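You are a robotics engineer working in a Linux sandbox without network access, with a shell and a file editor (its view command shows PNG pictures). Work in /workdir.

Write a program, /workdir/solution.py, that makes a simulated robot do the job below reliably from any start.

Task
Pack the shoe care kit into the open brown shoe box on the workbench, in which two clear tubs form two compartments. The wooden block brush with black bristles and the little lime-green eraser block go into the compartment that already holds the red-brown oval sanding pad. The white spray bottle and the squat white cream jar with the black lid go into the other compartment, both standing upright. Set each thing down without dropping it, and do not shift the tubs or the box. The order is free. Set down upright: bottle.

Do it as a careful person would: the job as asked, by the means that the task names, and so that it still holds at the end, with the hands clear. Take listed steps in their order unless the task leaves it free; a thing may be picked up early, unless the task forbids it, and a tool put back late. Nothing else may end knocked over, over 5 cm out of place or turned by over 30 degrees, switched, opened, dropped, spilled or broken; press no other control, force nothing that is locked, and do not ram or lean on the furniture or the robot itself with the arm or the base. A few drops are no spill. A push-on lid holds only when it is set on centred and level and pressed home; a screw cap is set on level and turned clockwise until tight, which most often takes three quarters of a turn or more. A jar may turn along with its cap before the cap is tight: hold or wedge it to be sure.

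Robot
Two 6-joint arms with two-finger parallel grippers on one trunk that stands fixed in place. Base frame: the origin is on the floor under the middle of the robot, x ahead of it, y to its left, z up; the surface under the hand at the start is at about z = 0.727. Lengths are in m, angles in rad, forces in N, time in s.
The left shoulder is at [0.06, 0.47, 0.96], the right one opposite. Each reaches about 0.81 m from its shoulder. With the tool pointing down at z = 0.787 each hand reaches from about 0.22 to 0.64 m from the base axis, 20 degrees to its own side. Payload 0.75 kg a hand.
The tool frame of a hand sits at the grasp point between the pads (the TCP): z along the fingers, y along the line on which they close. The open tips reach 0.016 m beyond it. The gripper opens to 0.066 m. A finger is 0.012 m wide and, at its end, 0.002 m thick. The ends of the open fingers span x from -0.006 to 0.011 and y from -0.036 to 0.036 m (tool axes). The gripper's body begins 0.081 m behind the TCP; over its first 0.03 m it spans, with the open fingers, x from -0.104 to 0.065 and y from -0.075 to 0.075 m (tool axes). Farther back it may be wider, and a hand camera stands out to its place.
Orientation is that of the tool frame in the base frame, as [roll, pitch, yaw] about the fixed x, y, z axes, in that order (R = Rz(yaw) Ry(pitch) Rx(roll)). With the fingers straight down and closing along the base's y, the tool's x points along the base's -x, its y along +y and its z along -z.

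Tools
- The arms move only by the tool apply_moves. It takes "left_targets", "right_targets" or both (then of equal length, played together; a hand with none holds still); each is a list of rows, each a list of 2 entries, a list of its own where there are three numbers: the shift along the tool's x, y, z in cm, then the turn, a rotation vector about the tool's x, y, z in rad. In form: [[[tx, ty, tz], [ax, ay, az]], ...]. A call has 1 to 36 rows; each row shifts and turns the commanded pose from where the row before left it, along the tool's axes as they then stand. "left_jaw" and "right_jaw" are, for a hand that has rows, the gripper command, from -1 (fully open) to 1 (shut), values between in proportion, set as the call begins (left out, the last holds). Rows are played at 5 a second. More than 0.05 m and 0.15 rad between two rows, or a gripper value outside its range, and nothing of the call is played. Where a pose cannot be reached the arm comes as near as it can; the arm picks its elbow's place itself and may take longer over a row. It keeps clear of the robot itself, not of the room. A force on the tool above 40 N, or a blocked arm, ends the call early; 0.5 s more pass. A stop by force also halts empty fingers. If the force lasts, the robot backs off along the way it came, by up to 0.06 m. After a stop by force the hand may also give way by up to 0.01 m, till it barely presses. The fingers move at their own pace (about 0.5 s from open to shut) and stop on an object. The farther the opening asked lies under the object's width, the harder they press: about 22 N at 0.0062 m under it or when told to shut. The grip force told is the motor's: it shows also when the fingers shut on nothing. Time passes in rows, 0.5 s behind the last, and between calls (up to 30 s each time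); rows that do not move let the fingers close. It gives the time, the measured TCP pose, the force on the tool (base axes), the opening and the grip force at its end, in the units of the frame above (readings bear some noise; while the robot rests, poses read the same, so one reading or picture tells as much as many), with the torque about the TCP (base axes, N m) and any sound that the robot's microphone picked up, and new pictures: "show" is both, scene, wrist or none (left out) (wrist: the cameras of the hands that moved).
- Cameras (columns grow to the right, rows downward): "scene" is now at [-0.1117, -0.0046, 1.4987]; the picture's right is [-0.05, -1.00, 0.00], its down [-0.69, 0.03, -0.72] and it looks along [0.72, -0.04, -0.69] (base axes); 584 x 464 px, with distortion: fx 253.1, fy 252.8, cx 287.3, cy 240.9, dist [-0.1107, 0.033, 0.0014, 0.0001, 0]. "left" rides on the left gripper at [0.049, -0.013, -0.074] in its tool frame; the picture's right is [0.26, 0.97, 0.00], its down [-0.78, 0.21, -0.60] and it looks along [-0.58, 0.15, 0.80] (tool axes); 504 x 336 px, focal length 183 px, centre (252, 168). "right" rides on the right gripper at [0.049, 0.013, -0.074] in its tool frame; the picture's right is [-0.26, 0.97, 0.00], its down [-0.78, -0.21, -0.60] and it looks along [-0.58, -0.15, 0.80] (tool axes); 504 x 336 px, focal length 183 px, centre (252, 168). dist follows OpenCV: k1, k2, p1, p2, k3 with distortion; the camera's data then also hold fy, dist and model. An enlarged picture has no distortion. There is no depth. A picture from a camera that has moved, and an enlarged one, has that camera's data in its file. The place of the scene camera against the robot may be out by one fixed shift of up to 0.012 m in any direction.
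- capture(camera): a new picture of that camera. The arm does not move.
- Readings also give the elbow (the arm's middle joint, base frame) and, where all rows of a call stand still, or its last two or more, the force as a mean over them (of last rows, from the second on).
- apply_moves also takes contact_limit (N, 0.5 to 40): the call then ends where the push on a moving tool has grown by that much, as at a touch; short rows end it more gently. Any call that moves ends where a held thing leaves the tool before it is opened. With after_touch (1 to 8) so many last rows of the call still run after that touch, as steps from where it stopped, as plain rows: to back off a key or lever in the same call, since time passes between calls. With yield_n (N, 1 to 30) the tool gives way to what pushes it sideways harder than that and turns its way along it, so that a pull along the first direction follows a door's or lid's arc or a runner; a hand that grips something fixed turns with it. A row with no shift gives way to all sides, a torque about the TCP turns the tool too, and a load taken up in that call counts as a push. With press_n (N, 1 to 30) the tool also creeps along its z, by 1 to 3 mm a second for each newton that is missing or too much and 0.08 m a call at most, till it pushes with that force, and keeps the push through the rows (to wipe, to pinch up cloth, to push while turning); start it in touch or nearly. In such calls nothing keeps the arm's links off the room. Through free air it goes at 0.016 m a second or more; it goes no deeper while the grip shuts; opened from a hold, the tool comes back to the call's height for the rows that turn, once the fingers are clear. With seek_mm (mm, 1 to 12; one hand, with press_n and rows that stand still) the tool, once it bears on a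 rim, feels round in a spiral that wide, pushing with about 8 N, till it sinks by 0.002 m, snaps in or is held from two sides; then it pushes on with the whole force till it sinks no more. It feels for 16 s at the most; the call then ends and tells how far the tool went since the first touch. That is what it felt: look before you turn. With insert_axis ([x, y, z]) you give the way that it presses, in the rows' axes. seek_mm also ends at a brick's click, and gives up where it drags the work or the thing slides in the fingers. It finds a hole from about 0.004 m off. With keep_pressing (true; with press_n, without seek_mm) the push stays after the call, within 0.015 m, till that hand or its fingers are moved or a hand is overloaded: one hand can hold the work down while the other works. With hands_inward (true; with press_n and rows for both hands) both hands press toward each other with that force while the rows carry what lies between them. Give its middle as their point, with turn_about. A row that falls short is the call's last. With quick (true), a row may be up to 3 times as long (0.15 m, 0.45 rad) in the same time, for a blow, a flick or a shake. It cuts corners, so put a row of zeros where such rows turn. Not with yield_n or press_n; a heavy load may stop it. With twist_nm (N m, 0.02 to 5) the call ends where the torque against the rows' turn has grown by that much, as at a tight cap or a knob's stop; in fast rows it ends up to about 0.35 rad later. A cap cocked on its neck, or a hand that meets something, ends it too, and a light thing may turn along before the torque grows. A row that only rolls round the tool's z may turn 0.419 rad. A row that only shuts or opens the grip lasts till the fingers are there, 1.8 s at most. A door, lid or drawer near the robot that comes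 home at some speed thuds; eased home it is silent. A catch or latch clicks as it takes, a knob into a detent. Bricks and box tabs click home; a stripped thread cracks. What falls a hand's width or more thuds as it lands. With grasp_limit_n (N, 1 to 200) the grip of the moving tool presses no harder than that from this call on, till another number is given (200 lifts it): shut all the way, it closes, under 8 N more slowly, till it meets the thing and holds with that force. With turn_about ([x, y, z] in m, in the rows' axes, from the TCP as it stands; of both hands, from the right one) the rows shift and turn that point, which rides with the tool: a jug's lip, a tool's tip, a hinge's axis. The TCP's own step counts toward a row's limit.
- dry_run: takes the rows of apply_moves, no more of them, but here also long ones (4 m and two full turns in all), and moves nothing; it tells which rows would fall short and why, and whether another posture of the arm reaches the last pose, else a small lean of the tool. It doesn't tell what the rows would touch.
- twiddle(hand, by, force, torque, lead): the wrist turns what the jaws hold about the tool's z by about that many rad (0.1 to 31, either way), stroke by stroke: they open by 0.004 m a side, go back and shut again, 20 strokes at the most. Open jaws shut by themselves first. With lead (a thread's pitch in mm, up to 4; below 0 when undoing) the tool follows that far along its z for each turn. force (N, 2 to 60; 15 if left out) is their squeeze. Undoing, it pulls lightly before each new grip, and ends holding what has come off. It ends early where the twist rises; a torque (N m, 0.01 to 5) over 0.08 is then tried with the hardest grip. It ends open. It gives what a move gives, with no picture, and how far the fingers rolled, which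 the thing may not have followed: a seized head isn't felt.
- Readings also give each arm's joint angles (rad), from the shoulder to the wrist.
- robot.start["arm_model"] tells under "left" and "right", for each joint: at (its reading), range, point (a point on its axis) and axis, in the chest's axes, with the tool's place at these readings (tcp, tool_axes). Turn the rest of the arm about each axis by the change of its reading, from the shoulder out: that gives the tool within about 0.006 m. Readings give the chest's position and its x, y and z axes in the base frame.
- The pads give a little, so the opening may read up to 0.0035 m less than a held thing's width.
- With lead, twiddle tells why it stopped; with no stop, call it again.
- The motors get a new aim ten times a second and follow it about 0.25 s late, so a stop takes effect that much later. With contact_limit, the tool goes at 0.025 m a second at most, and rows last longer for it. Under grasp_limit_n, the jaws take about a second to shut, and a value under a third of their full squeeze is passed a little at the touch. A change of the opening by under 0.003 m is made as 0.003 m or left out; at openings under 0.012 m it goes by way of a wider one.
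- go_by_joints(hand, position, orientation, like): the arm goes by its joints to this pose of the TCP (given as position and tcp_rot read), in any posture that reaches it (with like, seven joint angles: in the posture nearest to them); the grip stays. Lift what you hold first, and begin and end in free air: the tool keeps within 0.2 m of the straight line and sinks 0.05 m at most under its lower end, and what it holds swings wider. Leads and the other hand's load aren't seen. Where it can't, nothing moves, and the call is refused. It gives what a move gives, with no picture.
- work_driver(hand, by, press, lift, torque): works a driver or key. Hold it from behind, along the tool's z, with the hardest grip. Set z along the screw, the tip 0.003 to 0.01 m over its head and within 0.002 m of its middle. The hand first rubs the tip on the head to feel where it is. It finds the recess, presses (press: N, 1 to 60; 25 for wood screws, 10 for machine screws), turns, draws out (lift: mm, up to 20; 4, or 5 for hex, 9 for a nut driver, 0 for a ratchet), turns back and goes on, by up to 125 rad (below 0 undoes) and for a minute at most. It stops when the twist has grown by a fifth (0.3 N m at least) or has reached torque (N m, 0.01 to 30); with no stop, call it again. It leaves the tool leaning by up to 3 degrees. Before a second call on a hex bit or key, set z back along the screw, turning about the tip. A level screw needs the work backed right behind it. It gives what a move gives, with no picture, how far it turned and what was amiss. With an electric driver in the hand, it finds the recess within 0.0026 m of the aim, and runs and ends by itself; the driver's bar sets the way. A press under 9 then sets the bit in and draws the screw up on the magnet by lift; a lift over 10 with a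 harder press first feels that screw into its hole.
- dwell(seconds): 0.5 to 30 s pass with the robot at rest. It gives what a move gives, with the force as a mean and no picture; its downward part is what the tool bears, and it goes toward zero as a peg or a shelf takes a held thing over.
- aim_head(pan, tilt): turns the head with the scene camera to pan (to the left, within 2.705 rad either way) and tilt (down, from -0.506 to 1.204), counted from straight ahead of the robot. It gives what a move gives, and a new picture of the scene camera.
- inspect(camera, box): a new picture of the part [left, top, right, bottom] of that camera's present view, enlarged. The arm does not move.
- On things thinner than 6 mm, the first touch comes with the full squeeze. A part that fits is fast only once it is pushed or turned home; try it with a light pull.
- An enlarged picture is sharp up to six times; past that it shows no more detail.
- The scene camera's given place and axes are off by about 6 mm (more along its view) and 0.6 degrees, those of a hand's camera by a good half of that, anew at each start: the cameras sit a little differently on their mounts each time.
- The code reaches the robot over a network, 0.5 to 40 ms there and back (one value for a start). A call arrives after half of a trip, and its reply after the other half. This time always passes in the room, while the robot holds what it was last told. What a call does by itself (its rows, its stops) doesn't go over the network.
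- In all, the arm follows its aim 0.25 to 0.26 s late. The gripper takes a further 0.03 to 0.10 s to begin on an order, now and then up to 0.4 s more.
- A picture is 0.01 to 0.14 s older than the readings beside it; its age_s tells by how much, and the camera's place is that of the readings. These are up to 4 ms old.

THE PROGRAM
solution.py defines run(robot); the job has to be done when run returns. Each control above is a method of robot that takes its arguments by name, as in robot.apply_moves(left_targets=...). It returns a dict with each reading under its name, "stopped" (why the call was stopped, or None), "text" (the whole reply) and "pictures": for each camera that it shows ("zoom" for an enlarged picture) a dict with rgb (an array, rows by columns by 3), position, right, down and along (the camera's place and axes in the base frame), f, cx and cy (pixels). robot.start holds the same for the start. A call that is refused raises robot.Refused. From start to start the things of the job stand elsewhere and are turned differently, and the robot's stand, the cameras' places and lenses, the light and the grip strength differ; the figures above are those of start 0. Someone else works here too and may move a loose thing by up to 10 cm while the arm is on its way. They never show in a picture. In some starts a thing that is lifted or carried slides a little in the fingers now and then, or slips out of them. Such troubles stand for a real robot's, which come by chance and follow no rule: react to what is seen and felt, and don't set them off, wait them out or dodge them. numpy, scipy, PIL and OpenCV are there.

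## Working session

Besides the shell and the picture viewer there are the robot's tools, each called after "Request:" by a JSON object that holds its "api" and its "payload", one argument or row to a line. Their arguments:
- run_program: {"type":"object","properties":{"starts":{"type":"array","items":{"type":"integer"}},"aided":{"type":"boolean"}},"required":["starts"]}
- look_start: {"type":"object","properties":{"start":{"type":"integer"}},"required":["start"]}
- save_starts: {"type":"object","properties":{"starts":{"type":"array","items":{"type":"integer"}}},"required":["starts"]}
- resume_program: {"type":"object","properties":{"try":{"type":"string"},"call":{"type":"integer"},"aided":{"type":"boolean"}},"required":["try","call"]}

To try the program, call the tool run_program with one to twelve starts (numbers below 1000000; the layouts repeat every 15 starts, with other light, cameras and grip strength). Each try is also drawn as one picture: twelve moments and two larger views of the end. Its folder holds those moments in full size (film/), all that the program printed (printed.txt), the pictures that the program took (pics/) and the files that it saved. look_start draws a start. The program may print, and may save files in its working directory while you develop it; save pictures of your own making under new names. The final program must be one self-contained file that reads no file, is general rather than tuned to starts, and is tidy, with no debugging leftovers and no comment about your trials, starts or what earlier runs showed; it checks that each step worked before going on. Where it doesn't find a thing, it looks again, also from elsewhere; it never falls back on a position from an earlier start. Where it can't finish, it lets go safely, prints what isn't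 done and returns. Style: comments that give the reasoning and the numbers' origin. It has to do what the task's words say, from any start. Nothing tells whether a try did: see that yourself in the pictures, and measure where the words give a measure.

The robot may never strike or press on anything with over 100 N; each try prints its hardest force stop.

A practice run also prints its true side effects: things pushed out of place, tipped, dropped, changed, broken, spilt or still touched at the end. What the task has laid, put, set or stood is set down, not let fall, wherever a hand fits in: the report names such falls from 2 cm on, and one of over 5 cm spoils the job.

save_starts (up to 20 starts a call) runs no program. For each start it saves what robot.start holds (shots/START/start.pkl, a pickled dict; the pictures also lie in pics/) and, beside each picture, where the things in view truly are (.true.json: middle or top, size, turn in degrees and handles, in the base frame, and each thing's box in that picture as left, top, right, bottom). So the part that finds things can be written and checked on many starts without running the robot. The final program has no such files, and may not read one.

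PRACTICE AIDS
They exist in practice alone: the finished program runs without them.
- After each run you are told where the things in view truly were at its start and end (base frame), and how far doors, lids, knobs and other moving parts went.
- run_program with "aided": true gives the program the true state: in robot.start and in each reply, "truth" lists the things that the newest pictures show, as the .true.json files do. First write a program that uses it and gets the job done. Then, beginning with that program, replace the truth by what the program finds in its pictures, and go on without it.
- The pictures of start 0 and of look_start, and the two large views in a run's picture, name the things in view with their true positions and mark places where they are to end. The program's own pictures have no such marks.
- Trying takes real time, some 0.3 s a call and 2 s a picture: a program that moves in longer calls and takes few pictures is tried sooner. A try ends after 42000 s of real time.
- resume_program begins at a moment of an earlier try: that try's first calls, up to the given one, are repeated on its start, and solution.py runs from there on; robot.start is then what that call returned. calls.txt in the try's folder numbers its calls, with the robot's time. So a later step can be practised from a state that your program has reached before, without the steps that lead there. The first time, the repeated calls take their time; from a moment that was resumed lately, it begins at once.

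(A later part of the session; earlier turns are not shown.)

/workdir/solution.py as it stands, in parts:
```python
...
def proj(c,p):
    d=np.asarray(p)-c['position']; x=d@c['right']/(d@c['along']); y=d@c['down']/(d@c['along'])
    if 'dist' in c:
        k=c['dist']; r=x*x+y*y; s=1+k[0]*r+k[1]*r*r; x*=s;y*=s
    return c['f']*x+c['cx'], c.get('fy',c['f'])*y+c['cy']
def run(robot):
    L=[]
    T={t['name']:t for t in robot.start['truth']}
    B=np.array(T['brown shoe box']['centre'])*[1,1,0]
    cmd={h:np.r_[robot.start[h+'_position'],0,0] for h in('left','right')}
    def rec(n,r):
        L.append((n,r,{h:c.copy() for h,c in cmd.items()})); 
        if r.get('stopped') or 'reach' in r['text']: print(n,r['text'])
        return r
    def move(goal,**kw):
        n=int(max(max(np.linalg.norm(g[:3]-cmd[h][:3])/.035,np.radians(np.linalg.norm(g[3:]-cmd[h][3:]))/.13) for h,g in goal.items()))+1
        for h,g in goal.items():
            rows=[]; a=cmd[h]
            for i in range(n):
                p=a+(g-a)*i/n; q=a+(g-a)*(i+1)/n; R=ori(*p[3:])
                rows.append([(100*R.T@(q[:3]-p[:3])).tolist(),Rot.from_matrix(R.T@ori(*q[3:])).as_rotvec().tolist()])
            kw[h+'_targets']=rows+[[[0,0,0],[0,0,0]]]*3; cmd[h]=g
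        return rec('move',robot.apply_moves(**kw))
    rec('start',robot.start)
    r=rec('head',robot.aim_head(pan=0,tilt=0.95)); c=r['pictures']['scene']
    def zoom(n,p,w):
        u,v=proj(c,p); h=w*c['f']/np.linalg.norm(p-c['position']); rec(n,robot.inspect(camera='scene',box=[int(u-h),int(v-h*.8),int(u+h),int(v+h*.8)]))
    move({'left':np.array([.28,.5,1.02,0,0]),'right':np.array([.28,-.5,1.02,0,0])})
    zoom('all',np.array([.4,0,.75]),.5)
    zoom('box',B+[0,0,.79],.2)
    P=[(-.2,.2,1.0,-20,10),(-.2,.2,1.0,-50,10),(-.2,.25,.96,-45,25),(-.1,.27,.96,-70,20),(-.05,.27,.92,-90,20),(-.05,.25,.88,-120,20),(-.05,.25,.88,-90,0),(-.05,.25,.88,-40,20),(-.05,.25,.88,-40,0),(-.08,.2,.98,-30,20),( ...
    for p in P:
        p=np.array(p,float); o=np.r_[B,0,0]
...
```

```bash
cd /workdir && mkdir -p src && cat > src/10_head.py <<'E'
"""Pack the shoe care kit into the two tubs of the shoe box.

1. The head camera finds the box and the four things. The box, of known size and standing on the
   bench, fixes the "bench frame": the base frame but for the head camera's small sideways error.
2. Each hand looks at the box from several sides. That gives the errors of its joint readings and
   of its camera's mount, so that the fingers can be steered to a millimetre or two.
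3. For each thing a hand, a grasp and a place in the tub are chosen that keep the gripper clear.
   The hand camera finds the thing again before the grasp, in the grip and after setting it down.
"""
import itertools
from dataclasses import dataclass

import cv2
import numpy as np
from numpy.linalg import inv, norm
from scipy.spatial.transform import Rotation

# Lengths are in metres. The sizes of the box, the kit and the gripper are those of the parts
# themselves; where anything stands comes from the pictures.
BENCH = 0.727  # height of the bench, from the robot's description
UP = np.array([0.0, 0.0, 1.0])

# The box's frame lies in the middle of its foot, y along its length, the pad's tub at -y.
BOX_HALF = np.array([0.0955, 0.1505])
BOX_HEIGHT = 0.107
BOX_WALL = 0.003


@dataclass(frozen=True)
class Tub:
    y: float  # of its middle, where two tubs stand side by side in the box
    rim: tuple  # half sizes over the lip
    mouth: tuple  # half sizes inside, under the lip
    floor: tuple  # half sizes of the floor
    height: float  # of the rim over the bench
    rest: float  # height over the bench at which things come to stand


PAD_TUB = Tub(-0.07, (0.0835, 0.0595), (0.075, 0.050), (0.068, 0.042), 0.066, 0.012)
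FREE_TUB = Tub(0.07, (0.0845, 0.0627), (0.078, 0.055), (0.071, 0.047), 0.062, 0.008)
TUB_CORNER = 0.02  # radius
PAD_HALF = (0.043, 0.033)


class Trouble(Exception):
    """A step did not work out."""


# ---------------------------------------------------------------------------------- geometry
# A pose is a 4 x 4 matrix. An outline is an array of short strokes (n, 2, 3) that run
# anticlockwise round a shape as the camera sees it.

def pose(position=(0, 0, 0), turn=(0, 0, 0)):
    """The pose with this position and this rotation vector or matrix."""
    turn = np.asarray(turn, float)
    result = np.eye(4)
    result[:3, :3] = turn if turn.ndim == 2 else cv2.Rodrigues(turn)[0]
    result[:3, 3] = position
    return result


def on_bench(x, y, yaw=0.0):
    return pose((x, y, BENCH), UP * yaw)


def turn_about(point, turn):
    return pose(point, turn) @ pose(-np.asarray(point))


def shifted(frame, shift):
    return pose(shift) @ frame


def apply(frame, points):
    return np.asarray(points) @ frame[:3, :3].T + frame[:3, 3]


def turn_of(frame):
    return Rotation.from_matrix(frame[:3, :3]).as_rotvec()


def heading(vector):
    return np.arctan2(vector[1], vector[0])


def wrap(angle):
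    return (angle + np.pi) % (2 * np.pi) - np.pi


def grid(*axes):
    return np.stack(np.meshgrid(*axes, indexing="ij"), -1).reshape(-1, len(axes))


def steps(half, step):
    """Values from -half to half, zero among them."""
    count = round(half / step)
    return np.arange(-count, count + 1) * step


def oblong(half, z, corner=0.0):
    """Points anticlockwise round a rectangle with rounded corners."""
    points = []
    for quarter, signs in enumerate(((1, 1), (-1, 1), (-1, -1), (1, -1))):
        x, y = (np.asarray(half) - corner) * signs
        for angle in (quarter + np.linspace(0, 1, 13 if corner else 1)) * np.pi / 2:
            points.append((x + corner * np.cos(angle), y + corner * np.sin(angle), z))
    return np.array(points)


def ring(radius, z):
    return oblong((radius, radius), z, radius)


def strokes(points, count, closed=True):
    """An outline of evenly spaced strokes along a polygon."""
    points = np.vstack([points, points[:1]]) if closed else np.asarray(points)
    way = np.r_[0, np.cumsum(norm(np.diff(points, axis=0), axis=1))]
    at = (np.arange(count)[:, None] + (0.5, 0.51)) * way[-1] / count
    return np.stack([np.interp(at, way, axis) for axis in points.T], -1)


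def silhouette(points, eye, count):
    """The outline of the convex body round these points as it shows from the eye."""
    along = points.mean(0) - eye
    along /= norm(along)
    right = np.cross(along, np.eye(3)[np.argmin(abs(along))])
    rays = (points - eye) @ np.c_[right, np.cross(right, along), along]
    hull = cv2.convexHull((rays[:, :2] / rays[:, 2:]).astype(np.float32), returnPoints=False)
    return strokes(points[hull[:, 0]], count)


E
cat > src/20_vision.py <<'E'
# ---------------------------------------------------------------------------------- pictures

# Weights of red, green and blue under which a shape is brighter than what lies round it.
CARD = (1.0, 0.0, -0.3)
WHITE = (0.0, 0.3, 0.7)
RED = (1.0, -1.0, 0.0)
WOOD = (1.0, 0.0, -0.8)
LIME = (0.0, 1.0, -0.9)
BLACK = (-0.3, -0.4, -0.3)
ANY = None  # for a shape that may be brighter or darker


def camera_pose(picture):
    axes = np.c_[picture["right"], picture["down"], picture["along"]]
    return pose(picture["position"], Rotation.from_matrix(axes).as_matrix())


def sample(image, pixels):
    flat = pixels.reshape(len(pixels), -1, 2).astype(np.float32)
    values = cv2.remap(image, flat, None, cv2.INTER_LINEAR, borderMode=cv2.BORDER_REPLICATE)
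    return values.reshape(pixels.shape[:-1] + image.shape[2:])


class View:
    """A picture without distortion, and the pose of its camera."""

    def __init__(self, picture, frame):
        self.rgb = picture["rgb"]
        self.pose = frame
        self.f = picture["f"]
        self.centre = np.array([picture["cx"], picture["cy"]]) - 0.5  # from pixel corners to middles
        self.hidden = np.zeros(self.rgb.shape[:2], np.uint8)  # where the hand's own fingers are
        # The root evens out the grain between the dark bench and the bright box.
        self.tone = cv2.GaussianBlur(np.sqrt(self.rgb.astype(np.float32) + 8), (0, 0), 0.7)
        # A step in tone that counts as half an edge: well over the steps in the calmest quarter.
        self.grain = 0.06 + 4 * np.percentile(abs(np.diff(self.tone[..., 1])), 25)

    def layer(self, weights):
        return self.tone if weights is ANY else self.tone @ np.float32(weights)

    def pixels(self, local):
        """Where points of the camera's frame show."""
        return self.f * local[..., :2] / np.maximum(local[..., 2:], 1e-3) + self.centre

    def project(self, points):
        return self.pixels(apply(inv(self.pose), points))

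    def on_level(self, pixels, z):
        """The points at height z that show at these pixels."""
        rays = np.c_[(pixels - self.centre) / self.f, np.ones(len(pixels))] @ self.pose[:3, :3].T
        return self.pose[:3, 3] + rays * (z - self.pose[2, 3]) / np.minimum(rays[:, 2:], -1e-3)

    def shows(self, pixels):
        inside = ((pixels > 3) & (pixels < np.array(self.hidden.shape[::-1]) - 4)).all(-1)
        return inside & (sample(self.hidden, pixels) == 0)

    def trace(self, outline):
        """For an outline in the camera's frame: its pixels, inward normals and visibility."""
        at = self.pixels(outline[..., 0, :])
        along = self.pixels(outline[..., 1, :]) - at
        along /= norm(along, axis=-1, keepdims=True) + 1e-9
        return at, along[..., ::-1] * (1, -1), self.shows(at) & (outline[..., 0, 2] > 0.01)

    def tints(self):
        """log(red / green) and log(green / blue), free of the cast: most of the room is grey."""
        logs = np.log(cv2.GaussianBlur(self.rgb.astype(np.float32), (0, 0), 0.8) + 12)
        tints = -np.diff(logs, axis=2)
        return np.moveaxis(tints - np.clip(np.median(tints, (0, 1)), -0.15, 0.15), 2, 0)

    def patches(self, mask, z):
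        """(pose on the bench, length, width) of each patch of the mask, taken to lie at height z."""
        found = []
        for contour in cv2.findContours(np.uint8(mask), cv2.RETR_EXTERNAL, cv2.CHAIN_APPROX_NONE)[0]:
            if cv2.contourArea(contour) >= 12:
                flat = self.on_level(contour[:, 0], z)[:, :2].astype(np.float32)
                (x, y), (a, b), angle = cv2.minAreaRect(flat)
                found.append((on_bench(x, y, np.radians(angle + 90 * (a < b))), max(a, b), min(a, b)))
        return found

    def edge_scores(self, weights, outlines, span):
        """How well each of many outlines lies on edges, give or take span pixels (0 to 1)."""
        image = cv2.GaussianBlur(self.layer(weights), (0, 0), span / 2)
        scores = []
        for batch in np.array_split(outlines, len(outlines) // 2000 + 1):
            at, normal, seen = self.trace(batch)
            across, along = (contrast(sample(image, at + span * way) - sample(image, at - span * way), weights)
                             for way in (normal, normal[..., ::-1] * (-1, 1)))
            edge = np.maximum(across - abs(along), 0)
            scores.append((seen * edge / (edge + 3 * self.grain)).sum(1) / visible_count(seen))
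        return np.concatenate(scores)

    def nearest_edges(self, weights, at, normal, reach):
        """How far along each normal the likeliest edge lies, and how sure it is (0 to 1)."""
        ticks = steps(reach + 1, 0.5)
        spots = at[:, None] + normal[:, None] * ticks[:, None]
        aside = (normal[:, ::-1] * (-1.5, 1.5))[:, None]
        image = self.layer(weights)
        profile = sum(sample(image, spots + k * aside) for k in (-1, 0, 1)) / 3
        edge = np.maximum(contrast(profile[:, 2:] - profile[:, :-2], weights), 0)
        ticks, before, middle, after = ticks[2:-2], edge[:, :-2], edge[:, 1:-1], edge[:, 2:]
        peak = (middle > before) & (middle >= after)
        likely = peak * middle / (middle + 3 * self.grain) * np.exp(-0.5 * (ticks / reach) ** 2)
        best = np.arange(len(at)), likely.argmax(1)
        a, b, c = before[best], middle[best], after[best]
        apex = 0.25 * np.clip((c - a) / np.maximum(2 * b - a - c, 1e-6), -1, 1)  # of a parabola
        return ticks[best[1]] + apex, peak[best] * b ** 2 / (b ** 2 + self.grain ** 2)


def contrast(step, weights):
    return np.sqrt((step ** 2).mean(-1)) if weights is ANY else step


def visible_count(seen):
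    """What a score is divided by. An outline that is mostly out of sight must not score high."""
    return np.maximum(seen.sum(-1), 0.5 * seen.shape[-1])


def fit_edges(layers, model, spread, start=None, reaches=(5, 3, 2, 1.5)):
    """Adjust numbers x until the outlines model(x) lie on edges in the pictures.

    layers holds (view, colour weights) for each outline, which is given in that camera's frame.
    spread tells how far from zero each number is likely to be; the search narrows through reaches
    (pixels). Returns x and the share of each outline that ends within a pixel or so of an edge.
    """
    spread = np.asarray(spread, float)
    x = np.zeros(len(spread)) if start is None else np.array(start, float)

    def pixels(numbers):
        return np.vstack([view.pixels(outline[:, 0]) for (view, _), outline in zip(layers, model(numbers))])

    for reach in reaches:
        parts = []
        for (view, weights), outline in zip(layers, model(x)):
            at, normal, seen = view.trace(outline)
            parts.append((at, normal, seen, *view.nearest_edges(weights, at, normal, reach)))
        at, normal, seen, offset, sure = (np.concatenate(column) for column in zip(*parts))
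        slopes = np.stack([((pixels(x + 1e-3 * d) - at) * normal).sum(1) * 1e3 for d in np.diag(spread)], 1)
        step = np.zeros(len(x))
        for scale in (reach, reach / 2, reach / 3, reach / 3):  # stray edges count less and less
            weighted = slopes.T * (seen * sure / (1 + ((offset - slopes @ step) / scale) ** 2) ** 2)
            step = np.linalg.solve(weighted @ slopes + np.eye(len(x)), weighted @ offset - x / spread)
        x += step * spread
    hits = seen * sure / (1 + ((offset - slopes @ step) / (0.7 * reach)) ** 4)
    cuts = np.cumsum([len(part[0]) for part in parts])[:-1]
    return x, np.array([h.sum() / visible_count(s) for h, s in zip(np.split(hits, cuts), np.split(seen, cuts))])


def best_apart(points, scores, distance, count):
    """The best-scoring points, no two of them nearer than distance."""
    chosen, scores = [], scores.copy()
    while len(chosen) < count and scores.max() > 0:
        chosen.append(points[scores.argmax()])
        scores[norm(points - chosen[-1], axis=1) < distance] = 0
    return chosen


# ---------------------------------------------------------------------------------- the box

def box_outline(eye):
    """The box's rim and the two upright edges that bound it as seen from the eye."""
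    corners = oblong(BOX_HALF, BOX_HEIGHT)
    facing = [np.cross(corners[(i + 1) % 4] - corners[i], eye - corners[i])[2] < 0 for i in range(4)]
    parts = [strokes(corners, 140)]
    for i, corner in enumerate(corners):
        if facing[i] != facing[i - 1]:
            ends = [corner, corner * (1, 1, 0.2)]  # the foot is lost in shadow
            parts.append(strokes(ends if facing[i] else ends[::-1], 12, closed=False))
    return np.vstack(parts)


def behind_walls(points, eye):
    """Which points (box frame) the box's walls hide from the eye, with 2 mm to spare."""
    hidden = np.zeros(points.shape[:-1], bool)
    for axis, side in itertools.product((0, 1), (-1, 1)):
        share = (side * BOX_HALF[axis] - points[..., axis]) / (eye[axis] - points[..., axis] + 1e-9)
        hit = points + share[..., None] * (eye - points)
        hidden |= ((share > 0) & (share < 1) & (hit[..., 2] < BOX_HEIGHT + 0.002)
                   & (abs(hit[..., 1 - axis]) < BOX_HALF[1 - axis] + 0.002))
    return hidden


def tub_outline(tub, eye):
    outline = strokes(oblong(tub.rim, tub.height, TUB_CORNER + 0.005), 70)
    return outline[~behind_walls(outline[:, 0] + (0, tub.y, 0), eye)]


class Box:
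    """Where the box and its tubs stand."""

    def __init__(self, frame, view):
        self.pose = frame
        eye = apply(inv(frame), view.pose[:3, 3])
        self.tubs = {tub: self._fit_tub(tub, view, eye) for tub in (PAD_TUB, FREE_TUB)}

    def _fit_tub(self, tub, view, eye):
        def frame(x):
            return self.pose @ pose((x[0], tub.y + x[1], 0), UP * x[2])

        outline, to_camera = tub_outline(tub, eye), inv(view.pose)
        tries = grid(steps(0.008, 0.002), steps(0.014, 0.002), [0])  # the tubs' play in the box
        scores = view.edge_scores(WHITE, np.array([apply(to_camera @ frame(x), outline) for x in tries]), 2)
        x, _ = fit_edges([(view, WHITE)], lambda x: [apply(to_camera @ frame(x), outline)],
                         (0.01, 0.01, 0.05), tries[scores.argmax()], (3, 2, 1.5))
        return frame(x)

    def outlines(self, camera):
        """(colour weights, outline) of box, tubs and pad as they show from a camera's place."""
        eye = apply(inv(self.pose), camera)
        pad = strokes(oblong(PAD_HALF, PAD_TUB.rest, 0.03), 40)
        pad = pad[~behind_walls(pad[:, 0] + (0, PAD_TUB.y, 0), eye)]
        parts = [(CARD, apply(self.pose, box_outline(eye))), (RED, apply(self.tubs[PAD_TUB], pad))]
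        parts += [(WHITE, apply(frame, tub_outline(tub, eye))) for tub, frame in self.tubs.items()]
        return [part for part in parts if len(part[1]) >= 8]


def spot_box(view):
    """The box's rough pose: the rim that fits best round a red-brown patch. None if there is none."""
    red, yellow = view.tints()
    best, best_score = None, 0.3
    rim = strokes(oblong(BOX_HALF, BOX_HEIGHT), 60)
    shifts = grid(steps(0.04, 0.004), steps(0.04, 0.004), [0])  # the near wall hides part of the pad
    for patch, length, width in view.patches((red > 0.4) & (yellow < 0.6 * red), BENCH + PAD_TUB.rest):
        if not (0.03 < length < 0.11 and width > 0.012):
            continue
        for yaw in np.radians(np.arange(0, 360, 3)):
            frame = on_bench(*patch[:2, 3], yaw) @ pose((0, -PAD_TUB.y, 0))
            outlines = apply(inv(view.pose), apply(frame, rim) + shifts[:, None, None])
            scores = view.edge_scores(CARD, outlines, 2)
            if scores.max() > best_score:
                best, best_score = shifted(frame, shifts[scores.argmax()]), scores.max()
    return best


def fit_box(view, guess, camera_free):
    """Fit the box in a head view. Returns its pose, the correction of the camera and the quality.

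    The box's size and the bench's height tell the camera's errors in tilt and height.
    """
    def frames(x):
        return guess @ pose((x[0], x[1], 0), UP * x[2]), shifted(turn_about(view.pose[:3, 3], x[3:6]), UP * x[6])

    def model(x):
        box, correction = frames(x)
        return [apply(inv(correction @ view.pose) @ box, outline)]

    outline = box_outline(apply(inv(guess), view.pose[:3, 3]))
    spread = [0.03, 0.03, 0.1] + [0.01 if camera_free else 1e-5] * 4  # 0.6 degrees and 1 cm, as described
    x, quality = fit_edges([(view, CARD)], model, spread, reaches=(10, 6, 3, 2, 1.5))
    return *frames(x), quality[0]


E
cat > src/40_arm.py <<'E'
# ---------------------------------------------------------------------------------- the arms

DOWN = pose(turn=np.diag([-1.0, 1.0, -1.0]))  # fingers straight down, closing along the base's y
OPEN = 0.066  # the gripper's full opening
TIP = 0.016  # the fingertips beyond the TCP
JOINTS = (0, 1, 3, 4, 5, 6)  # the third of the seven readings is no joint on this arm
# About two thirds of the angle by which friction holds each joint back from its command.
FRICTION = np.array([1.5, 10.0, 4.0, 1.5, 3.0, 3.0]) * 1e-3

# Likely sizes of an arm's unknowns: the zeros of its six joints, the sag of shoulder and elbow
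# (rad per m of lever), turn and shift of its camera, turn and shift of the bench frame.
ZEROS, SAG, CAMERA_TURN, CAMERA_SHIFT, BENCH_TURN, BENCH_SHIFT = (
    slice(0, 6), slice(6, 8), slice(8, 11), slice(11, 14), slice(14, 17), slice(17, 20))
ERROR_SPREAD = np.repeat([0.015, 0.05, 0.02, 0.006, 0.004, 0.006, 0.012, 0.004], [3, 3, 2, 3, 3, 3, 2, 1])


def tool_pose(position, azimuth, lean=0.0, roll=0.0):
    """Fingers down, then leaning so that they point ahead along the azimuth, or aside by roll."""
    return pose(position, UP * azimuth) @ pose(turn=(roll, 0, 0)) @ pose(turn=(0, -lean, 0)) @ DOWN


def finger_sections(gap):
    """Cross-sections (finger, section, corner, xyz) of the two wedge-shaped fingers."""
    sections = ((TIP, -0.003, 0.008, 0.000, 0.002), (-0.024, -0.017, 0.015, 0.004, 0.022),
                (-0.040, -0.022, 0.023, 0.005, 0.025), (-0.075, -0.024, 0.023, 0.008, 0.025))
    finger = np.array([[(x0, y0, z), (x1, y0, z), (x1, y1, z), (x0, y1, z)] for z, x0, x1, y0, y1 in sections])
    finger[..., 1] += gap / 2
    return np.array([finger, finger * (1, -1, 1)])


def finger_outline():
    """The open fingers as the hand camera sees them: near outer edge, tip and far inner edge."""
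    near, far = np.array([0.0076, OPEN / 2, 0.0162]), np.array([-0.0022, OPEN / 2, 0.0170])
    edges = [((near + (0.0051, 0.0161, -0.03), near), 20), ((near, far), 8),
             ((far, far + (-0.0146, 0.004, -0.04)), 20)]
    finger = np.vstack([strokes(ends, count, closed=False) for ends, count in edges])
    return np.vstack([finger, finger[:, ::-1] * (1, -1, 1)])


class Link:
    """Passes calls to the robot and keeps the newest readings."""

    def __init__(self, robot):
        self.robot = robot
        self.readings = dict(robot.start)

    def call(self, name, **arguments):
        try:
            reply = getattr(self.robot, name)(**arguments)
        except self.robot.Refused as refusal:
            raise Trouble(f"{name} was refused: {refusal}") from refusal
        self.readings.update(reply)
        return reply


class Arm:
    """One arm, steered in the bench frame through a model of the errors of its readings."""

    def __init__(self, link, name):
        self.link, self.name = link, name
        self.side = 1 if name == "left" else -1
        start = link.readings
        model = start["arm_model"][name]
        chest = pose(start["chest position"], np.transpose(start["chest axes"]))
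        self._at = np.take(model["at"], JOINTS)
        self._points = apply(chest, np.take(model["point"], JOINTS, 0))
        self._axes = np.take(model["axis"], JOINTS, 0) @ chest[:3, :3].T
        self._tool = chest @ pose(model["tcp"], Rotation.from_matrix(model["tool_axes"]).as_matrix().T)
        self.upper_arm, self.forearm, self.hand_length = norm(
            np.diff([*self._points[[1, 2, 4]], self._tool[:3, 3]], axis=0), axis=1)
        self.reach = self.upper_arm + self.forearm - 0.007  # the elbow must stay a little bent
        self._mount = inv(self._read()) @ camera_pose(start["pictures"][name])
        self.errors = np.zeros(len(ERROR_SPREAD))
        self.calibrated = False
        self.command = self._read()  # the pose that the robot was last told, as far as known
        self.trim = np.zeros(6)  # what the joints must be told beyond their goal, learnt on the way
        self.drag = np.zeros(6)  # the way each joint last moved, -1 to 1

    # --- readings and kinematics

    def _read(self):
        readings = self.link.readings
        turn = Rotation.from_euler("xyz", readings[self.name + "_tcp_rot"]).as_matrix()
        return pose(readings[self.name + "_position"], turn)

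    def _chain(self, angles):
        """The tool's pose, and a point and the direction of each joint's axis."""
        frame, points, axes = np.eye(4), [], []
        for point, axis, angle in zip(self._points, self._axes, angles - self._at):
            points.append(apply(frame, point))
            axes.append(frame[:3, :3] @ axis)
            frame = frame @ turn_about(point, axis * angle)
        return frame @ self._tool, np.array(points), np.array(axes)

    def _solve(self, goal, angles):
        """The joint angles near these that give the goal, by damped Newton steps."""
        for _ in range(12):
            tool, points, axes = self._chain(angles)
            miss = np.r_[goal[:3, 3] - tool[:3, 3], turn_of(goal @ inv(tool))]
            if norm(miss) < 2e-5:
                break
            slopes = np.c_[np.cross(axes, tool[:3, 3] - points), axes]
            step = np.linalg.solve(slopes @ slopes.T + 1e-5 * np.eye(6), slopes @ miss)
            angles = angles + step * min(1, 0.2 / abs(step).max())
            angles[2] = max(angles[2], 0.3)  # the elbow is straight at 0.2
        return angles

    def _levers(self, angles):
        """How far the wrist hangs out from shoulder and elbow."""
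        points = self._chain(angles)[1]
        return norm(points[4, :2] - points[1:3, :2], axis=1)

    @staticmethod
    def _offsets(errors, levers):
        return errors[ZEROS] + np.r_[0, errors[SAG] * levers, 0, 0, 0]

    def _to_bench(self, errors):
        return shifted(turn_about(self._tool[:3, 3], errors[BENCH_TURN]), errors[BENCH_SHIFT])

    def _true_tool(self, angles, levers, errors):
        return self._to_bench(errors) @ self._chain(angles + self._offsets(errors, levers))[0]

    def _camera_mount(self, errors):
        return shifted(self._mount, errors[CAMERA_SHIFT]) @ pose(turn=errors[CAMERA_TURN])

    @property
    def angles(self):
        """The joint readings, made finer with the tool's pose, which is told to more digits."""
        return self._solve(self._read(), np.take(self.link.readings[self.name + "_joint angles"], JOINTS))

    @property
    def pose(self):
        angles = self.angles
        return self._true_tool(angles, self._levers(angles), self.errors)

    @property
    def gap(self):
        return self.link.readings[self.name + "_finger_gap"]

    @property
    def shoulder(self):
        return apply(self._to_bench(self.errors), self._points[1])

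    def wrist_and_elbow(self, tools):
        """Where wrist and elbow are for each of these tool poses."""
        wrist = tools[:, :3, 3] - self.hand_length * tools[:, :3, 2]
        distance = norm(wrist - self.shoulder, axis=1, keepdims=True)
        out = (wrist - self.shoulder) / distance
        up = UP - out * out[:, 2:]
        along = (distance ** 2 + self.upper_arm ** 2 - self.forearm ** 2) / (2 * distance)
        rise = np.sqrt(np.maximum(self.upper_arm ** 2 - along ** 2, 0))
        return wrist, self.shoulder + along * out + rise * up / norm(up, axis=1, keepdims=True)

    def reaches(self, tools):
        """Which tool poses the arm can take: its wrist bends 126 and rolls 175 degrees at most."""
        wrist, elbow = self.wrist_and_elbow(tools)
        out = wrist - self.shoulder
        bend = ((wrist - elbow) * tools[:, :3, 2]).sum(1) / self.forearm
        roll = wrap(heading(tools[:, :2, 1].T) - np.pi / 2 - heading(out.T))
        return (norm(out, axis=1) <= self.reach) & (bend > np.cos(np.radians(118))) & (abs(roll) < np.radians(155))

    def within_reach(self, tool):
        """The pose, drawn level toward the shoulder as far as the arm's length asks."""
        out = tool[:3, 3] - self.hand_length * tool[:3, 2] - self.shoulder
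        allowed = np.sqrt(max((self.reach + 0.003) ** 2 - out[2] ** 2, 0))
        return shifted(tool, out * (1, 1, 0) * min(allowed / norm(out[:2]) - 1, 0))

    # --- moving

    def _numbers(self, tool):
        """Position, tilt and azimuth. The azimuth counts so that no way crosses the wrist's stop."""
        outward = heading(tool[:3, 3] - self.hand_length * tool[:3, 2] - self.shoulder)
        azimuth = outward + wrap(heading(tool[:, 1]) - np.pi / 2 - outward)
        return np.r_[tool[:3, 3], turn_of(pose(turn=-UP * azimuth) @ tool @ DOWN), azimuth]

    def way(self, corners, stride):
        """Poses along straight lines through these poses, at most stride metres apart."""
        poses = []
        for a, b in itertools.pairwise(map(self._numbers, corners)):
            # The hand's outermost parts lie about a quarter of a metre from the TCP.
            count = int(max(norm(b[:3] - a[:3]), 0.25 * norm(b[3:] - a[3:])) / stride) + 1
            for x in np.linspace(a, b, count + 1)[1:]:
                poses.append(self.within_reach(pose(x[:3], UP * x[6]) @ pose(turn=x[3:6]) @ DOWN))
        return poses

    def _play(self, commands, **options):
        """Send the robot through these commanded poses and let it come to rest."""
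        rows = []
        for command in commands:
            step = inv(self.command) @ command
            count = int(max(norm(step[:3, 3]) / 0.049, norm(turn_of(step)) / 0.149)) + 1  # a row's limits
            shares = [pose(step[:3, 3] * k, turn_of(step) * k) for k in np.linspace(0, 1, count + 1)]
            rows += [[(100 * (inv(a) @ b)[:3, 3]).tolist(), turn_of(inv(a) @ b).tolist()]
                     for a, b in itertools.pairwise(shares)]
            self.command = command
        rows += [[[0, 0, 0], [0, 0, 0]]] * 2
        for first in range(0, len(rows), 36):
            reply = self.link.call("apply_moves", **{self.name + "_targets": rows[first:first + 36]}, **options)
            if reply["stopped"]:
                self.command, self.trim, self.drag = self._read(), np.zeros(6), np.zeros(6)
                raise Trouble(f"the {self.name} arm was stopped: {reply['stopped']}")

    def _readings_for(self, tool, angles):
        offsets = self._offsets(self.errors, self._levers(angles))
        return self._solve(inv(self._to_bench(self.errors)) @ tool, angles + offsets) - offsets

    def move(self, *goals, stride=0.03):
        """Move from where the tool is through the goals, by stride metres a row (five a second).

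        The joints are told as much beyond their goal as they lag behind their command now, with
        the share of friction turned round for those that change direction.
        """
        angles = self.angles
        lag = self._solve(self.command, angles) - angles - FRICTION * self.drag
        commands = []
        for tool in self.way([self.pose, *goals], stride):
            before, angles = angles, self._readings_for(tool, angles)
            self.drag = np.clip(self.drag + (angles - before) / 0.002, -1, 1)
            commands.append(self._chain(angles + lag + FRICTION * self.drag)[0])
        self._play(commands)

    def settle(self, goal, tolerance=0.0012, tries=4):
        """Correct until the fingertips are at the goal. Returns how far off they stay."""
        for left in range(tries, -1, -1):
            miss = norm(apply(goal, UP * TIP) - apply(self.pose, UP * TIP))
            if miss < tolerance or not left:
                return miss
            self.move(goal)

    def set_gap(self, gap):
        self._play([self.command] * 2, **{self.name + "_jaw": float(np.clip(1 - 2 * gap / OPEN, -1, 1))})

    # --- the hand camera

    def look(self):
        picture = self.link.call("capture", camera=self.name)["pictures"][self.name]
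        mount = self._camera_mount(self.errors)
        view = View(picture, self.pose @ mount)
        for finger in finger_sections(self.gap):
            for pair in itertools.pairwise(finger):
                corners = view.pixels(apply(inv(mount), np.vstack(pair)))
                cv2.fillConvexPoly(view.hidden, cv2.convexHull(np.int32(corners.round())), 1)
        spare = 7 if self.calibrated else 21  # pixels; the mount's error moves the fingers by up to 10
        view.hidden = cv2.dilate(view.hidden, np.ones((spare, spare), np.uint8))
        return view

    def calibrate(self, shots, box):
        """Find the arm's errors from (view, joint readings) of the box, taken with open fingers.

        Returns the share of the outlines that then lies on edges.
        """
        levers = [self._levers(angles) for _, angles in shots]
        parts = [box.outlines(view.pose[:3, 3]) for view, _ in shots]
        layers = [(view, weights) for (view, _), outlines in zip(shots, parts) for weights, _ in outlines]

        def box_model(errors):
            mount = self._camera_mount(errors)
            cameras = [inv(self._true_tool(angles, lever, errors) @ mount) for (_, angles), lever in zip(shots, levers)]
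            return [apply(camera, outline) for camera, outlines in zip(cameras, parts) for _, outline in outlines]

        def finger_model(errors):
            return [apply(inv(self._camera_mount(errors)), fingers)]

        # In the mean of the pictures the room blurs away and the fingers stay.
        first = shots[0][0]
        mean = View({"rgb": np.mean([view.rgb for view, _ in shots], 0), "f": first.f,
                     "cx": first.centre[0] + 0.5, "cy": first.centre[1] + 0.5}, None)
        fingers = finger_outline()
        tries = np.zeros((13 ** 3, len(ERROR_SPREAD)))
        tries[:, CAMERA_SHIFT] = grid(*[steps(0.009, 0.0015)] * 3)
        scores = mean.edge_scores(BLACK, np.array([finger_model(x)[0] for x in tries]), 3)
        tries[:] = fit_edges([(mean, BLACK)], finger_model, ERROR_SPREAD, tries[scores.argmax()])[0]

        # The wrist's zeros may be out by several degrees while the TCP is out by millimetres only:
        # try them in steps, each with the zeros of the first three joints that keep the TCP put.
        tool, points, axes = self._chain(self._at)
        slopes = np.cross(axes, tool[:3, 3] - points)
        tries[:, 3:6] = np.radians(grid(*[steps(7.8, 1.3)] * 3))
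        tries[:, :3] = -tries[:, 3:6] @ slopes[3:] @ inv(slopes[:3])
        outlines = zip(*([outline[::2] for outline in box_model(x)] for x in tries))
        scores = sum(view.edge_scores(weights, np.array(many), 4) for (view, weights), many in zip(layers, outlines))
        fits = [fit_edges(layers + [(mean, BLACK)], lambda x: box_model(x) + finger_model(x), ERROR_SPREAD,
                          start, (8, 5, 3, 2, 1.5)) for start in best_apart(tries, scores, 0.04, 4)]
        self.errors, quality = max(fits, key=lambda fit: fit[1].mean())
        return quality.mean()


E
cat > /tmp/test_job.py <<'E'
class Job:
    def __init__(self, robot):
        self.link = Link(robot)
        self.arms = [Arm(self.link, name) for name in ("left", "right")]
        self.head = None
        self.head_correction = np.eye(4)
    def aim_head(self,pan,tilt):
        self.head=self.link.call('aim_head',pan=pan,tilt=tilt)['pictures']['scene']
    def head_view(self, point, width):
        head=self.head
        local=apply(inv(self.head_correction@camera_pose(head)),point)
        flat=local[:2]/local[2]; r=flat@flat; k=head['dist']
        middle=head['f']*flat*(1+k[0]*r+k[1]*r*r)+(head['cx'],head['cy'])
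        size=np.array(head['rgb'].shape[1::-1])
        half=size/size[0]*head['f']*width/2/local[2]
        middle=np.clip(middle,half,size-half)
        p=self.link.call('inspect',camera='scene',box=[int(v) for v in (*(middle-half),*(middle+half))])['pictures']['zoom']
        return View(p,self.head_correction@camera_pose(p))
def run(robot):
    import time
    j=Job(robot); out={'views':[]}
    park=lambda a:tool_pose((.22,a.side*.56,1.03),0)
    for a in j.arms: a.move(park(a))
    j.aim_head(0,.95)
    v=j.head_view((.45,0,BENCH),1.1); t=time.time(); g=spot_box(v); print('spot',g[:3,3],heading(g[:,0]),time.time()-t)
    out['views'].append(('all',v))
    v=j.head_view(apply(g,UP*.06),.42); f,j.head_correction,q=fit_box(v,g,True); v.pose=j.head_correction@v.pose; box=Box(f,v)
    out['views'][0][1].pose=j.head_correction@out['views'][0][1].pose
    out['views'].append(('box',v))
    print('box',f[:3,3],heading(f[:,0]),q,[(inv(f)@t)[:2,3] for t in box.tubs.values()])
    for y in(.25,-.25): out['views'].append(('side',j.head_view((.42,y,BENCH+.03),.66)))
    T={t['name']:t for t in LOG[-1][2]['truth']+LOG[-2][2]['truth']}
    B=np.array(T['brown shoe box']['centre']); B[2]=BENCH; W=f@pose(-B); out['W']=W; out['T']=T; out['box']=f
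    for n in('brown shoe cream jar','shoe cleaner bottle','black bristle brush','lime eraser block'): out['views'].append(('close '+n,j.head_view(apply(W,T[n]['centre']),.3)))
    for a in j.arms:
        shots=[]
        for az,lean,D in((75,40,.28),(50,50,.33),(35,30,.28),(0,35,.3),(5,20,.18),(40,25,.18)):
            p=tool_pose(f[:3,3]+(0,a.side*.04,.075),-a.side*np.radians(az),np.radians(lean))@pose(-UP*D)
            a.move(p); shots.append((a.look(),a.angles))
        t=time.time(); q=a.calibrate(shots,box); a.calibrated=True
        print(a.name,'calib %.2f %.1fs'%(q,time.time()-t),np.degrees(a.errors[:6]).round(1),(a.errors[6:]*1e3).round(1))
        for v,ang in shots:
            v.pose=a._true_tool(ang,a._levers(ang),a.errors)@a._camera_mount(a.errors); out['views'].append(('cal '+a.name,v))
        for n,z in ((('brown shoe cream jar',.84),('shoe cleaner bottle',.92)) if a.side>0 else (('black bristle brush',.84),('lime eraser block',.82))):
            c=apply(W,T[n]['centre']); az=-a.side*1.5 if n!='lime eraser block' else .3
            g=tool_pose((c[0]-.02*np.cos(az),c[1]-.02*np.sin(az),z),az,.3); hi=shifted(g,UP*(.96-z))
            a.move(hi,g); e=[]
            for i in range(4):
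                e.append((1e3*(a.pose-g)[:3,3]).round(1)); a.move(g)
            print(n,*e)
            out['views'].append(('hover '+n,a.look())); a.move(hi)
        a.move(park(a))
    l,r=j.arms
    r.move(tool_pose((.33,-.1,1.05),np.pi/2,np.radians(70)))
    for az in (0,-np.pi/2):
        l.move(tool_pose((.33,.13,.96),az)); v=r.look(); v.other=l.pose; out['views'].append(('grip',v))
        z=View(j.link.call('inspect',camera='right',box=[126,0,378,168])['pictures']['zoom'],v.pose); z.other=l.pose; out['views'].append(('gripz',z))
    out['views']=[(n,{k:x for k,x in v.__dict__.items() if k!='tone'}) for n,v in out['views']]
    pickle.dump(out,open('out.pkl','wb'))
E
cat > dev/logtail.py <<'E'

import pickle
np.set_printoptions(precision=4,suppress=True,linewidth=200)
LOG=[]
_run=run
class _Spy:
    def __init__(s,r): s.r=r; s.start=r.start; s.Refused=r.Refused; LOG.append(('start',{},r.start))
    def __getattr__(s,n):
        def f(**k):
            o=getattr(s.r,n)(**k); LOG.append((n,k,o))
            extra=[l for l in o.get('text','').split('\n') if n=='apply_moves' and not l.startswith(('t:','left_','right_','chest','head','left joints','right joints'))]
            if extra: print('   [call %d t=%s]'%(len(LOG)-1,o.get('t')),' | '.join(extra)[:300])
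            return o
        return f
def run(robot):
    try: _run(_Spy(robot))
    finally: pickle.dump(LOG,open('log.pkl','wb'))
E
cat src/10_head.py src/20_vision.py src/40_arm.py /tmp/test_job.py dev/logtail.py > solution.py; cp /tmp/test_job.py dev/; python3 -c "
import solution as S,pickle,numpy as np
class R: start=pickle.load(open('shots/0/start.pkl','rb'))
l=S.Link(R); a=S.Arm(l,'right'); print(a.pose,a._read(),a.reach,a.hand_length); print(a._numbers(S.tool_pose((.3,0,.9),2.,.3)), a.wrist_and_elbow(a.pose[None]), a.reaches(a.pose[None]))"
```

```text
[[-1.      0.0003 -0.009   0.3302]
 [ 0.0004  0.9999 -0.0126 -0.1282]
 [ 0.009  -0.0126 -0.9999  1.0282]
 [ 0.      0.      0.      1.    ]] [[-1.      0.0003 -0.009   0.3302]
 [ 0.0004  0.9999 -0.0126 -0.1282]
 [ 0.009  -0.0126 -0.9999  1.0282]
 [ 0.      0.      0.      1.    ]] 0.5987435085427574 0.19972375922758914
[ 0.3  0.   0.9  0.  -0.3  0.   2. ] (array([[ 0.332 , -0.1257,  1.2279]]), array([[ 0.1461, -0.361 ,  1.2324]])) [ True]
```

Request:
{"api": "run_program", "payload": {
  "starts": [0,9,14],
  "aided": true
}}

```text
start 0: the program crashed; ended at 12 s after 7 calls; force stops 0; side effects: none; picture: runs/004_start0/film.png
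truly, at the start (base frame, m): brown shoe cream jar middle [0.45, 0.24, 0.748], turned -90.0 degrees; suds box top [0.5, 0.07, 0.735], turned -90.0 degrees; black bristle brush middle [0.464, -0.261, 0.744], turned 32.0 degrees; rinse box top [0.5, -0.07, 0.735], turned -90.0 degrees; lime eraser block middle [0.254, -0.202, 0.731], turned -131.0 degrees; shoe cleaner bottle middle [0.297, 0.087, 0.796], turned 90.0 degrees; shoe cleaner spray button middle [0.297, 0.087, 0.886], slid to -0.0 (shut 0.0, open 0.006); shoe cleaner spray top middle [0.297, 0.087, 0.863], turned 90.0 degrees; cream jar lid middle [0.45, 0.24, 0.766], turned -90.0 degrees; soapy water box middle [0.5, 0.07, 0.76], turned -90.0 degrees; brown shoe box middle [0.5, 0.0, 0.78], turned -90.0 degrees; rinse water box middle [0.5, -0.07, 0.762], turned -90.0 degrees; oval sanding pad middle [0.5, -0.07, 0.737], turned -90.0 degrees
truly, at the end (base frame, m): brown shoe cream jar middle [0.45, 0.24, 0.748], turned -90.0 degrees; suds box top [0.5, 0.07, 0.735], turned -90.0 degrees; black bristle brush middle [0.464, -0.261, 0.744], turned 32.0 degrees; rinse box top [0.5, -0.07, 0.735], turned -90.0 degrees; lime eraser block middle [0.254, -0.202, 0.731], turned -131.0 degrees; shoe cleaner bottle middle [0.297, 0.087, 0.796], turned 90.0 degrees; brown shoe box lid middle [0.34, -0.53, 0.742], turned -90.0 degrees; black trainer middle [0.533, -0.45, 0.779], turned 90.0 degrees; sponge middle [0.535, -0.705, 0.743]
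truly, parts that move: shoe cleaner spray button slides from 0 (shut) to 6 (open) mm: -0 at the start, -0 to -0 on the way, -0 at the end
spot [ 0.504 -0.012  0.727] 0.0 2.8424792289733887
box [ 0.4985 -0.0047  0.727 ] -0.0003333600432625416 0.9164185287268833 [array([ 0.0005, -0.0697]), array([0.0002, 0.0697])]
Traceback (most recent call last):
  File "solution.py", line 744, in run
    try: _run(_Spy(robot))
         ~~~~^^^^^^^^^^^^^
  File "solution.py", line 702, in run
    B=np.array(T['brown shoe box']['centre']); B[2]=BENCH; W=f@pose(-B); out['W']=W; out['T']=T; out['box']=f
               ~^^^^^^^^^^^^^^^^^^
KeyError: 'brown shoe box'

start 9: the program crashed; ended at 11 s after 7 calls; force stops 0; side effects: none; picture: runs/004_start9/film.png
truly, at the start (base frame, m): brown shoe cream jar middle [0.45, 0.34, 0.748], turned -90.0 degrees; suds box top [0.5, 0.17, 0.735], turned -90.0 degrees; black bristle brush middle [0.284, -0.217, 0.744], turned 139.0 degrees; rinse box top [0.5, 0.03, 0.735], turned -90.0 degrees; lime eraser block middle [0.259, -0.001, 0.731], turned 1.0 degrees; shoe cleaner bottle middle [0.264, 0.294, 0.796], turned -53.0 degrees; shoe cleaner spray button middle [0.264, 0.294, 0.886], slid to -0.0 (shut 0.0, open 0.006); shoe cleaner spray top middle [0.264, 0.294, 0.863], turned -53.0 degrees; cream jar lid middle [0.45, 0.34, 0.766], turned -90.0 degrees; rinse water box middle [0.5, 0.03, 0.762], turned -90.0 degrees; oval sanding pad middle [0.5, 0.03, 0.737], turned -90.0 degrees; brown shoe box middle [0.5, 0.1, 0.78], turned -90.0 degrees; soapy water box middle [0.5, 0.17, 0.76], turned -90.0 degrees; sneaker tongue middle [0.758, 0.167, 0.837], turned to 6.0 degrees (shut 0.0, open 115.0); black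 trainer middle [0.533, -0.35, 0.779], turned 90.0 degrees
truly, at the end (base frame, m): brown shoe cream jar middle [0.45, 0.34, 0.748], turned -90.0 degrees; suds box top [0.5, 0.17, 0.735], turned -90.0 degrees; black bristle brush middle [0.284, -0.217, 0.744], turned 139.0 degrees; rinse box top [0.5, 0.03, 0.735], turned -90.0 degrees; lime eraser block middle [0.259, -0.001, 0.731], turned 1.0 degrees; shoe cleaner bottle middle [0.264, 0.294, 0.796], turned -53.0 degrees; shoe cleaner spray button middle [0.264, 0.294, 0.886], slid to -0.0 (shut 0.0, open 0.006); shoe cleaner spray top middle [0.264, 0.294, 0.863], turned -53.0 degrees; brown shoe box lid middle [0.34, -0.43, 0.742], turned -90.0 degrees; cream jar lid middle [0.45, 0.34, 0.766], turned -90.0 degrees; sponge middle [0.535, -0.605, 0.743]; shoe dryer door middle [0.535, -0.816, 0.836], turned to 0.0 degrees (shut 0.0, open 115.0)
truly, parts that move: shoe cleaner spray button slides from 0 (shut) to 6 (open) mm: -0 at the start, -0 to -0 on the way, -0 at the end; sneaker tongue turns from 0 (shut) to 115 (open) degrees: 6 at the start, 6 to 6 on the way, 6 at the end; shoe dryer door turns from 0 (shut) to 115 (open) degrees: 0 at the start, 0 to 0 on the way, 0 at the end
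spot [0.5038 0.1026 0.727 ] 0.0 3.0355420112609863
box [0.5077 0.1014 0.727 ] 0.0011015948476433522 0.9354777770900243 [array([ 0.0006, -0.0703]), array([0.0001, 0.0693])]
Traceback (most recent call last):
  File "solution.py", line 744, in run
    try: _run(_Spy(robot))
         ~~~~^^^^^^^^^^^^^
  File "solution.py", line 702, in run
    B=np.array(T['brown shoe box']['centre']); B[2]=BENCH; W=f@pose(-B); out['W']=W; out['T']=T; out['box']=f
               ~^^^^^^^^^^^^^^^^^^
KeyError: 'brown shoe box'

start 14: the program crashed; ended at 12 s after 7 calls; force stops 0; side effects: none; picture: runs/004_start14/film.png
truly, at the start (base frame, m): brown shoe cream jar middle [0.45, 0.24, 0.748], turned -90.0 degrees; suds box top [0.5, 0.07, 0.735], turned -90.0 degrees; black bristle brush middle [0.535, -0.22, 0.744], turned -163.0 degrees; rinse box top [0.5, -0.07, 0.735], turned -90.0 degrees; lime eraser block middle [0.302, -0.119, 0.731], turned -44.0 degrees; shoe cleaner bottle middle [0.363, 0.232, 0.796], turned 4.0 degrees; shoe cleaner spray button middle [0.363, 0.232, 0.886], slid to -0.0 (shut 0.0, open 0.006); shoe cleaner spray top middle [0.363, 0.232, 0.863], turned 4.0 degrees; rinse water box middle [0.5, -0.07, 0.762], turned -90.0 degrees; oval sanding pad middle [0.5, -0.07, 0.737], turned -90.0 degrees; brown shoe box middle [0.5, 0.0, 0.78], turned -90.0 degrees; cream jar lid middle [0.45, 0.24, 0.766], turned -90.0 degrees; soapy water box middle [0.5, 0.07, 0.76], turned -90.0 degrees
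truly, at the end (base frame, m): brown shoe cream jar middle [0.45, 0.24, 0.748], turned -90.0 degrees; suds box top [0.5, 0.07, 0.735], turned -90.0 degrees; black bristle brush middle [0.535, -0.22, 0.744], turned -163.0 degrees; rinse box top [0.5, -0.07, 0.735], turned -90.0 degrees; lime eraser block middle [0.302, -0.119, 0.731], turned -44.0 degrees; shoe cleaner bottle middle [0.363, 0.232, 0.796], turned 4.0 degrees; brown shoe box lid middle [0.34, -0.53, 0.742], turned -90.0 degrees; shoe cleaner spray button middle [0.363, 0.232, 0.886], slid to -0.0 (shut 0.0, open 0.006); shoe cleaner spray top middle [0.363, 0.232, 0.863], turned 4.0 degrees; black trainer middle [0.533, -0.45, 0.779], turned 90.0 degrees; sponge middle [0.535, -0.705, 0.743]
truly, parts that move: shoe cleaner spray button slides from 0 (shut) to 6 (open) mm: -0 at the start, -0 to -0 on the way, -0 at the end
spot [ 0.5084 -0.0019  0.727 ] 0.0 3.1439268589019775
box [ 0.5113 -0.0003  0.727 ] 0.0019037609127430714 0.9236642198761195 [array([ 0.0004, -0.0698]), array([0.0002, 0.0698])]
Traceback (most recent call last):
  File "solution.py", line 744, in run
    try: _run(_Spy(robot))
         ~~~~^^^^^^^^^^^^^
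  File "solution.py", line 702, in run
    B=np.array(T['brown shoe box']['centre']); B[2]=BENCH; W=f@pose(-B); out['W']=W; out['T']=T; out['box']=f
               ~^^^^^^^^^^^^^^^^^^
KeyError: 'brown shoe box'
```

```bash
cd /workdir && sed -i "s/for t in LOG\[-1\]\[2\]\['truth'\]+LOG\[-2\]\[2\]\['truth'\]/for l in LOG for t in l[2].get('truth',[])/" dev/test_job.py && cat src/10_head.py src/20_vision.py src/40_arm.py dev/test_job.py dev/logtail.py > solution.py
```

```text
(no output)
```

Request:
{"api": "run_program", "payload": {
  "starts": [0],
  "aided": true
}}

```text
start 0: the program ran to its end; ended at 111 s after 72 calls; force stops 0; side effects: none; picture: runs/005_start0/film.png
truly, at the start (base frame, m): brown shoe cream jar middle [0.45, 0.24, 0.748], turned -90.0 degrees; suds box top [0.5, 0.07, 0.735], turned -90.0 degrees; black bristle brush middle [0.464, -0.261, 0.744], turned 32.0 degrees; rinse box top [0.5, -0.07, 0.735], turned -90.0 degrees; lime eraser block middle [0.254, -0.202, 0.731], turned -131.0 degrees; shoe cleaner bottle middle [0.297, 0.087, 0.796], turned 90.0 degrees; shoe cleaner spray button middle [0.297, 0.087, 0.886], slid to -0.0 (shut 0.0, open 0.006); shoe cleaner spray top middle [0.297, 0.087, 0.863], turned 90.0 degrees; cream jar lid middle [0.45, 0.24, 0.766], turned -90.0 degrees; soapy water box middle [0.5, 0.07, 0.76], turned -90.0 degrees; brown shoe box middle [0.5, 0.0, 0.78], turned -90.0 degrees; rinse water box middle [0.5, -0.07, 0.762], turned -90.0 degrees; oval sanding pad middle [0.5, -0.07, 0.737], turned -90.0 degrees
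truly, at the end (base frame, m): brown shoe cream jar middle [0.45, 0.24, 0.748], turned -90.0 degrees; suds box top [0.5, 0.07, 0.735], turned -90.0 degrees; black bristle brush middle [0.464, -0.261, 0.744], turned 32.0 degrees; rinse box top [0.5, -0.07, 0.735], turned -90.0 degrees; lime eraser block middle [0.254, -0.202, 0.731], turned -131.0 degrees; shoe cleaner bottle middle [0.297, 0.087, 0.796], turned 90.0 degrees; shoe cleaner spray button middle [0.297, 0.087, 0.886], slid to -0.0 (shut 0.0, open 0.006); shoe cleaner spray top middle [0.297, 0.087, 0.863], turned 90.0 degrees; cream jar lid middle [0.45, 0.24, 0.766], turned -90.0 degrees; soapy water box middle [0.5, 0.07, 0.76], turned -90.0 degrees; brown shoe box middle [0.5, 0.0, 0.78], turned -90.0 degrees; rinse water box middle [0.5, -0.07, 0.762], turned -90.0 degrees; oval sanding pad middle [0.5, -0.07, 0.737], turned -90.0 degrees; sneaker tongue middle [0.758, 0.068, 0.837], turned to 6.0 degrees (shut 0.0, open 115.0)
truly, parts that move: shoe cleaner spray button slides from 0 (shut) to 6 (open) mm: -0 at the start, -0 to -0 on the way, -0 at the end; sneaker tongue turns from 0 (shut) to 115 (open) degrees: 6 at the start, 6 to 6 on the way, 6 at the end
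spot [ 0.5045 -0.0112  0.727 ] 0.0 3.901318311691284
box [ 0.4984 -0.005   0.727 ] -0.0001390925210374089 0.9096550468906427 [array([ 0.0005, -0.0698]), array([0.0001, 0.0698])]
left calib 0.70 5.1s [-0.8 -1.3  0.1  4.   3.3  2.1] [24.6 14.2  5.6 -2.8 -2.8 -0.2  4.8 -1.5  5.5  8.4  1.1 13.7 -0.6  0.3]
brown shoe cream jar [ 3.  -0.2  9. ] [-0.6 -1.3 -0.1] [-0.5 -0.6 -0.9] [-0.8 -0.3 -0.9]
shoe cleaner bottle [ 4.1 -3.4  9.6] [-0.5 -2.2  0.3] [-1.1  1.5 -1.2] [ 0.5  0.7 -1. ]
right calib 0.80 5.9s [ 0.1  0.6 -0.4  0.1 -0.4  0.6] [-14.1  -2.7   4.6  -2.9   5.8   1.3   2.3  -5.3  -2.2   3.4   0.2  -5.   -5.9  -0.4]
black bristle brush [2.7 0.7 6.7] [-0.2  0.5  1. ] [-2.8  0.2 -2.3] [-0.5  0.  -2.2]
lime eraser block [5.5 5.7 8.2] [0.4 2.  0.4] [-0.1 -0.  -0.4] [-0.7 -1.4 -1.2]
```

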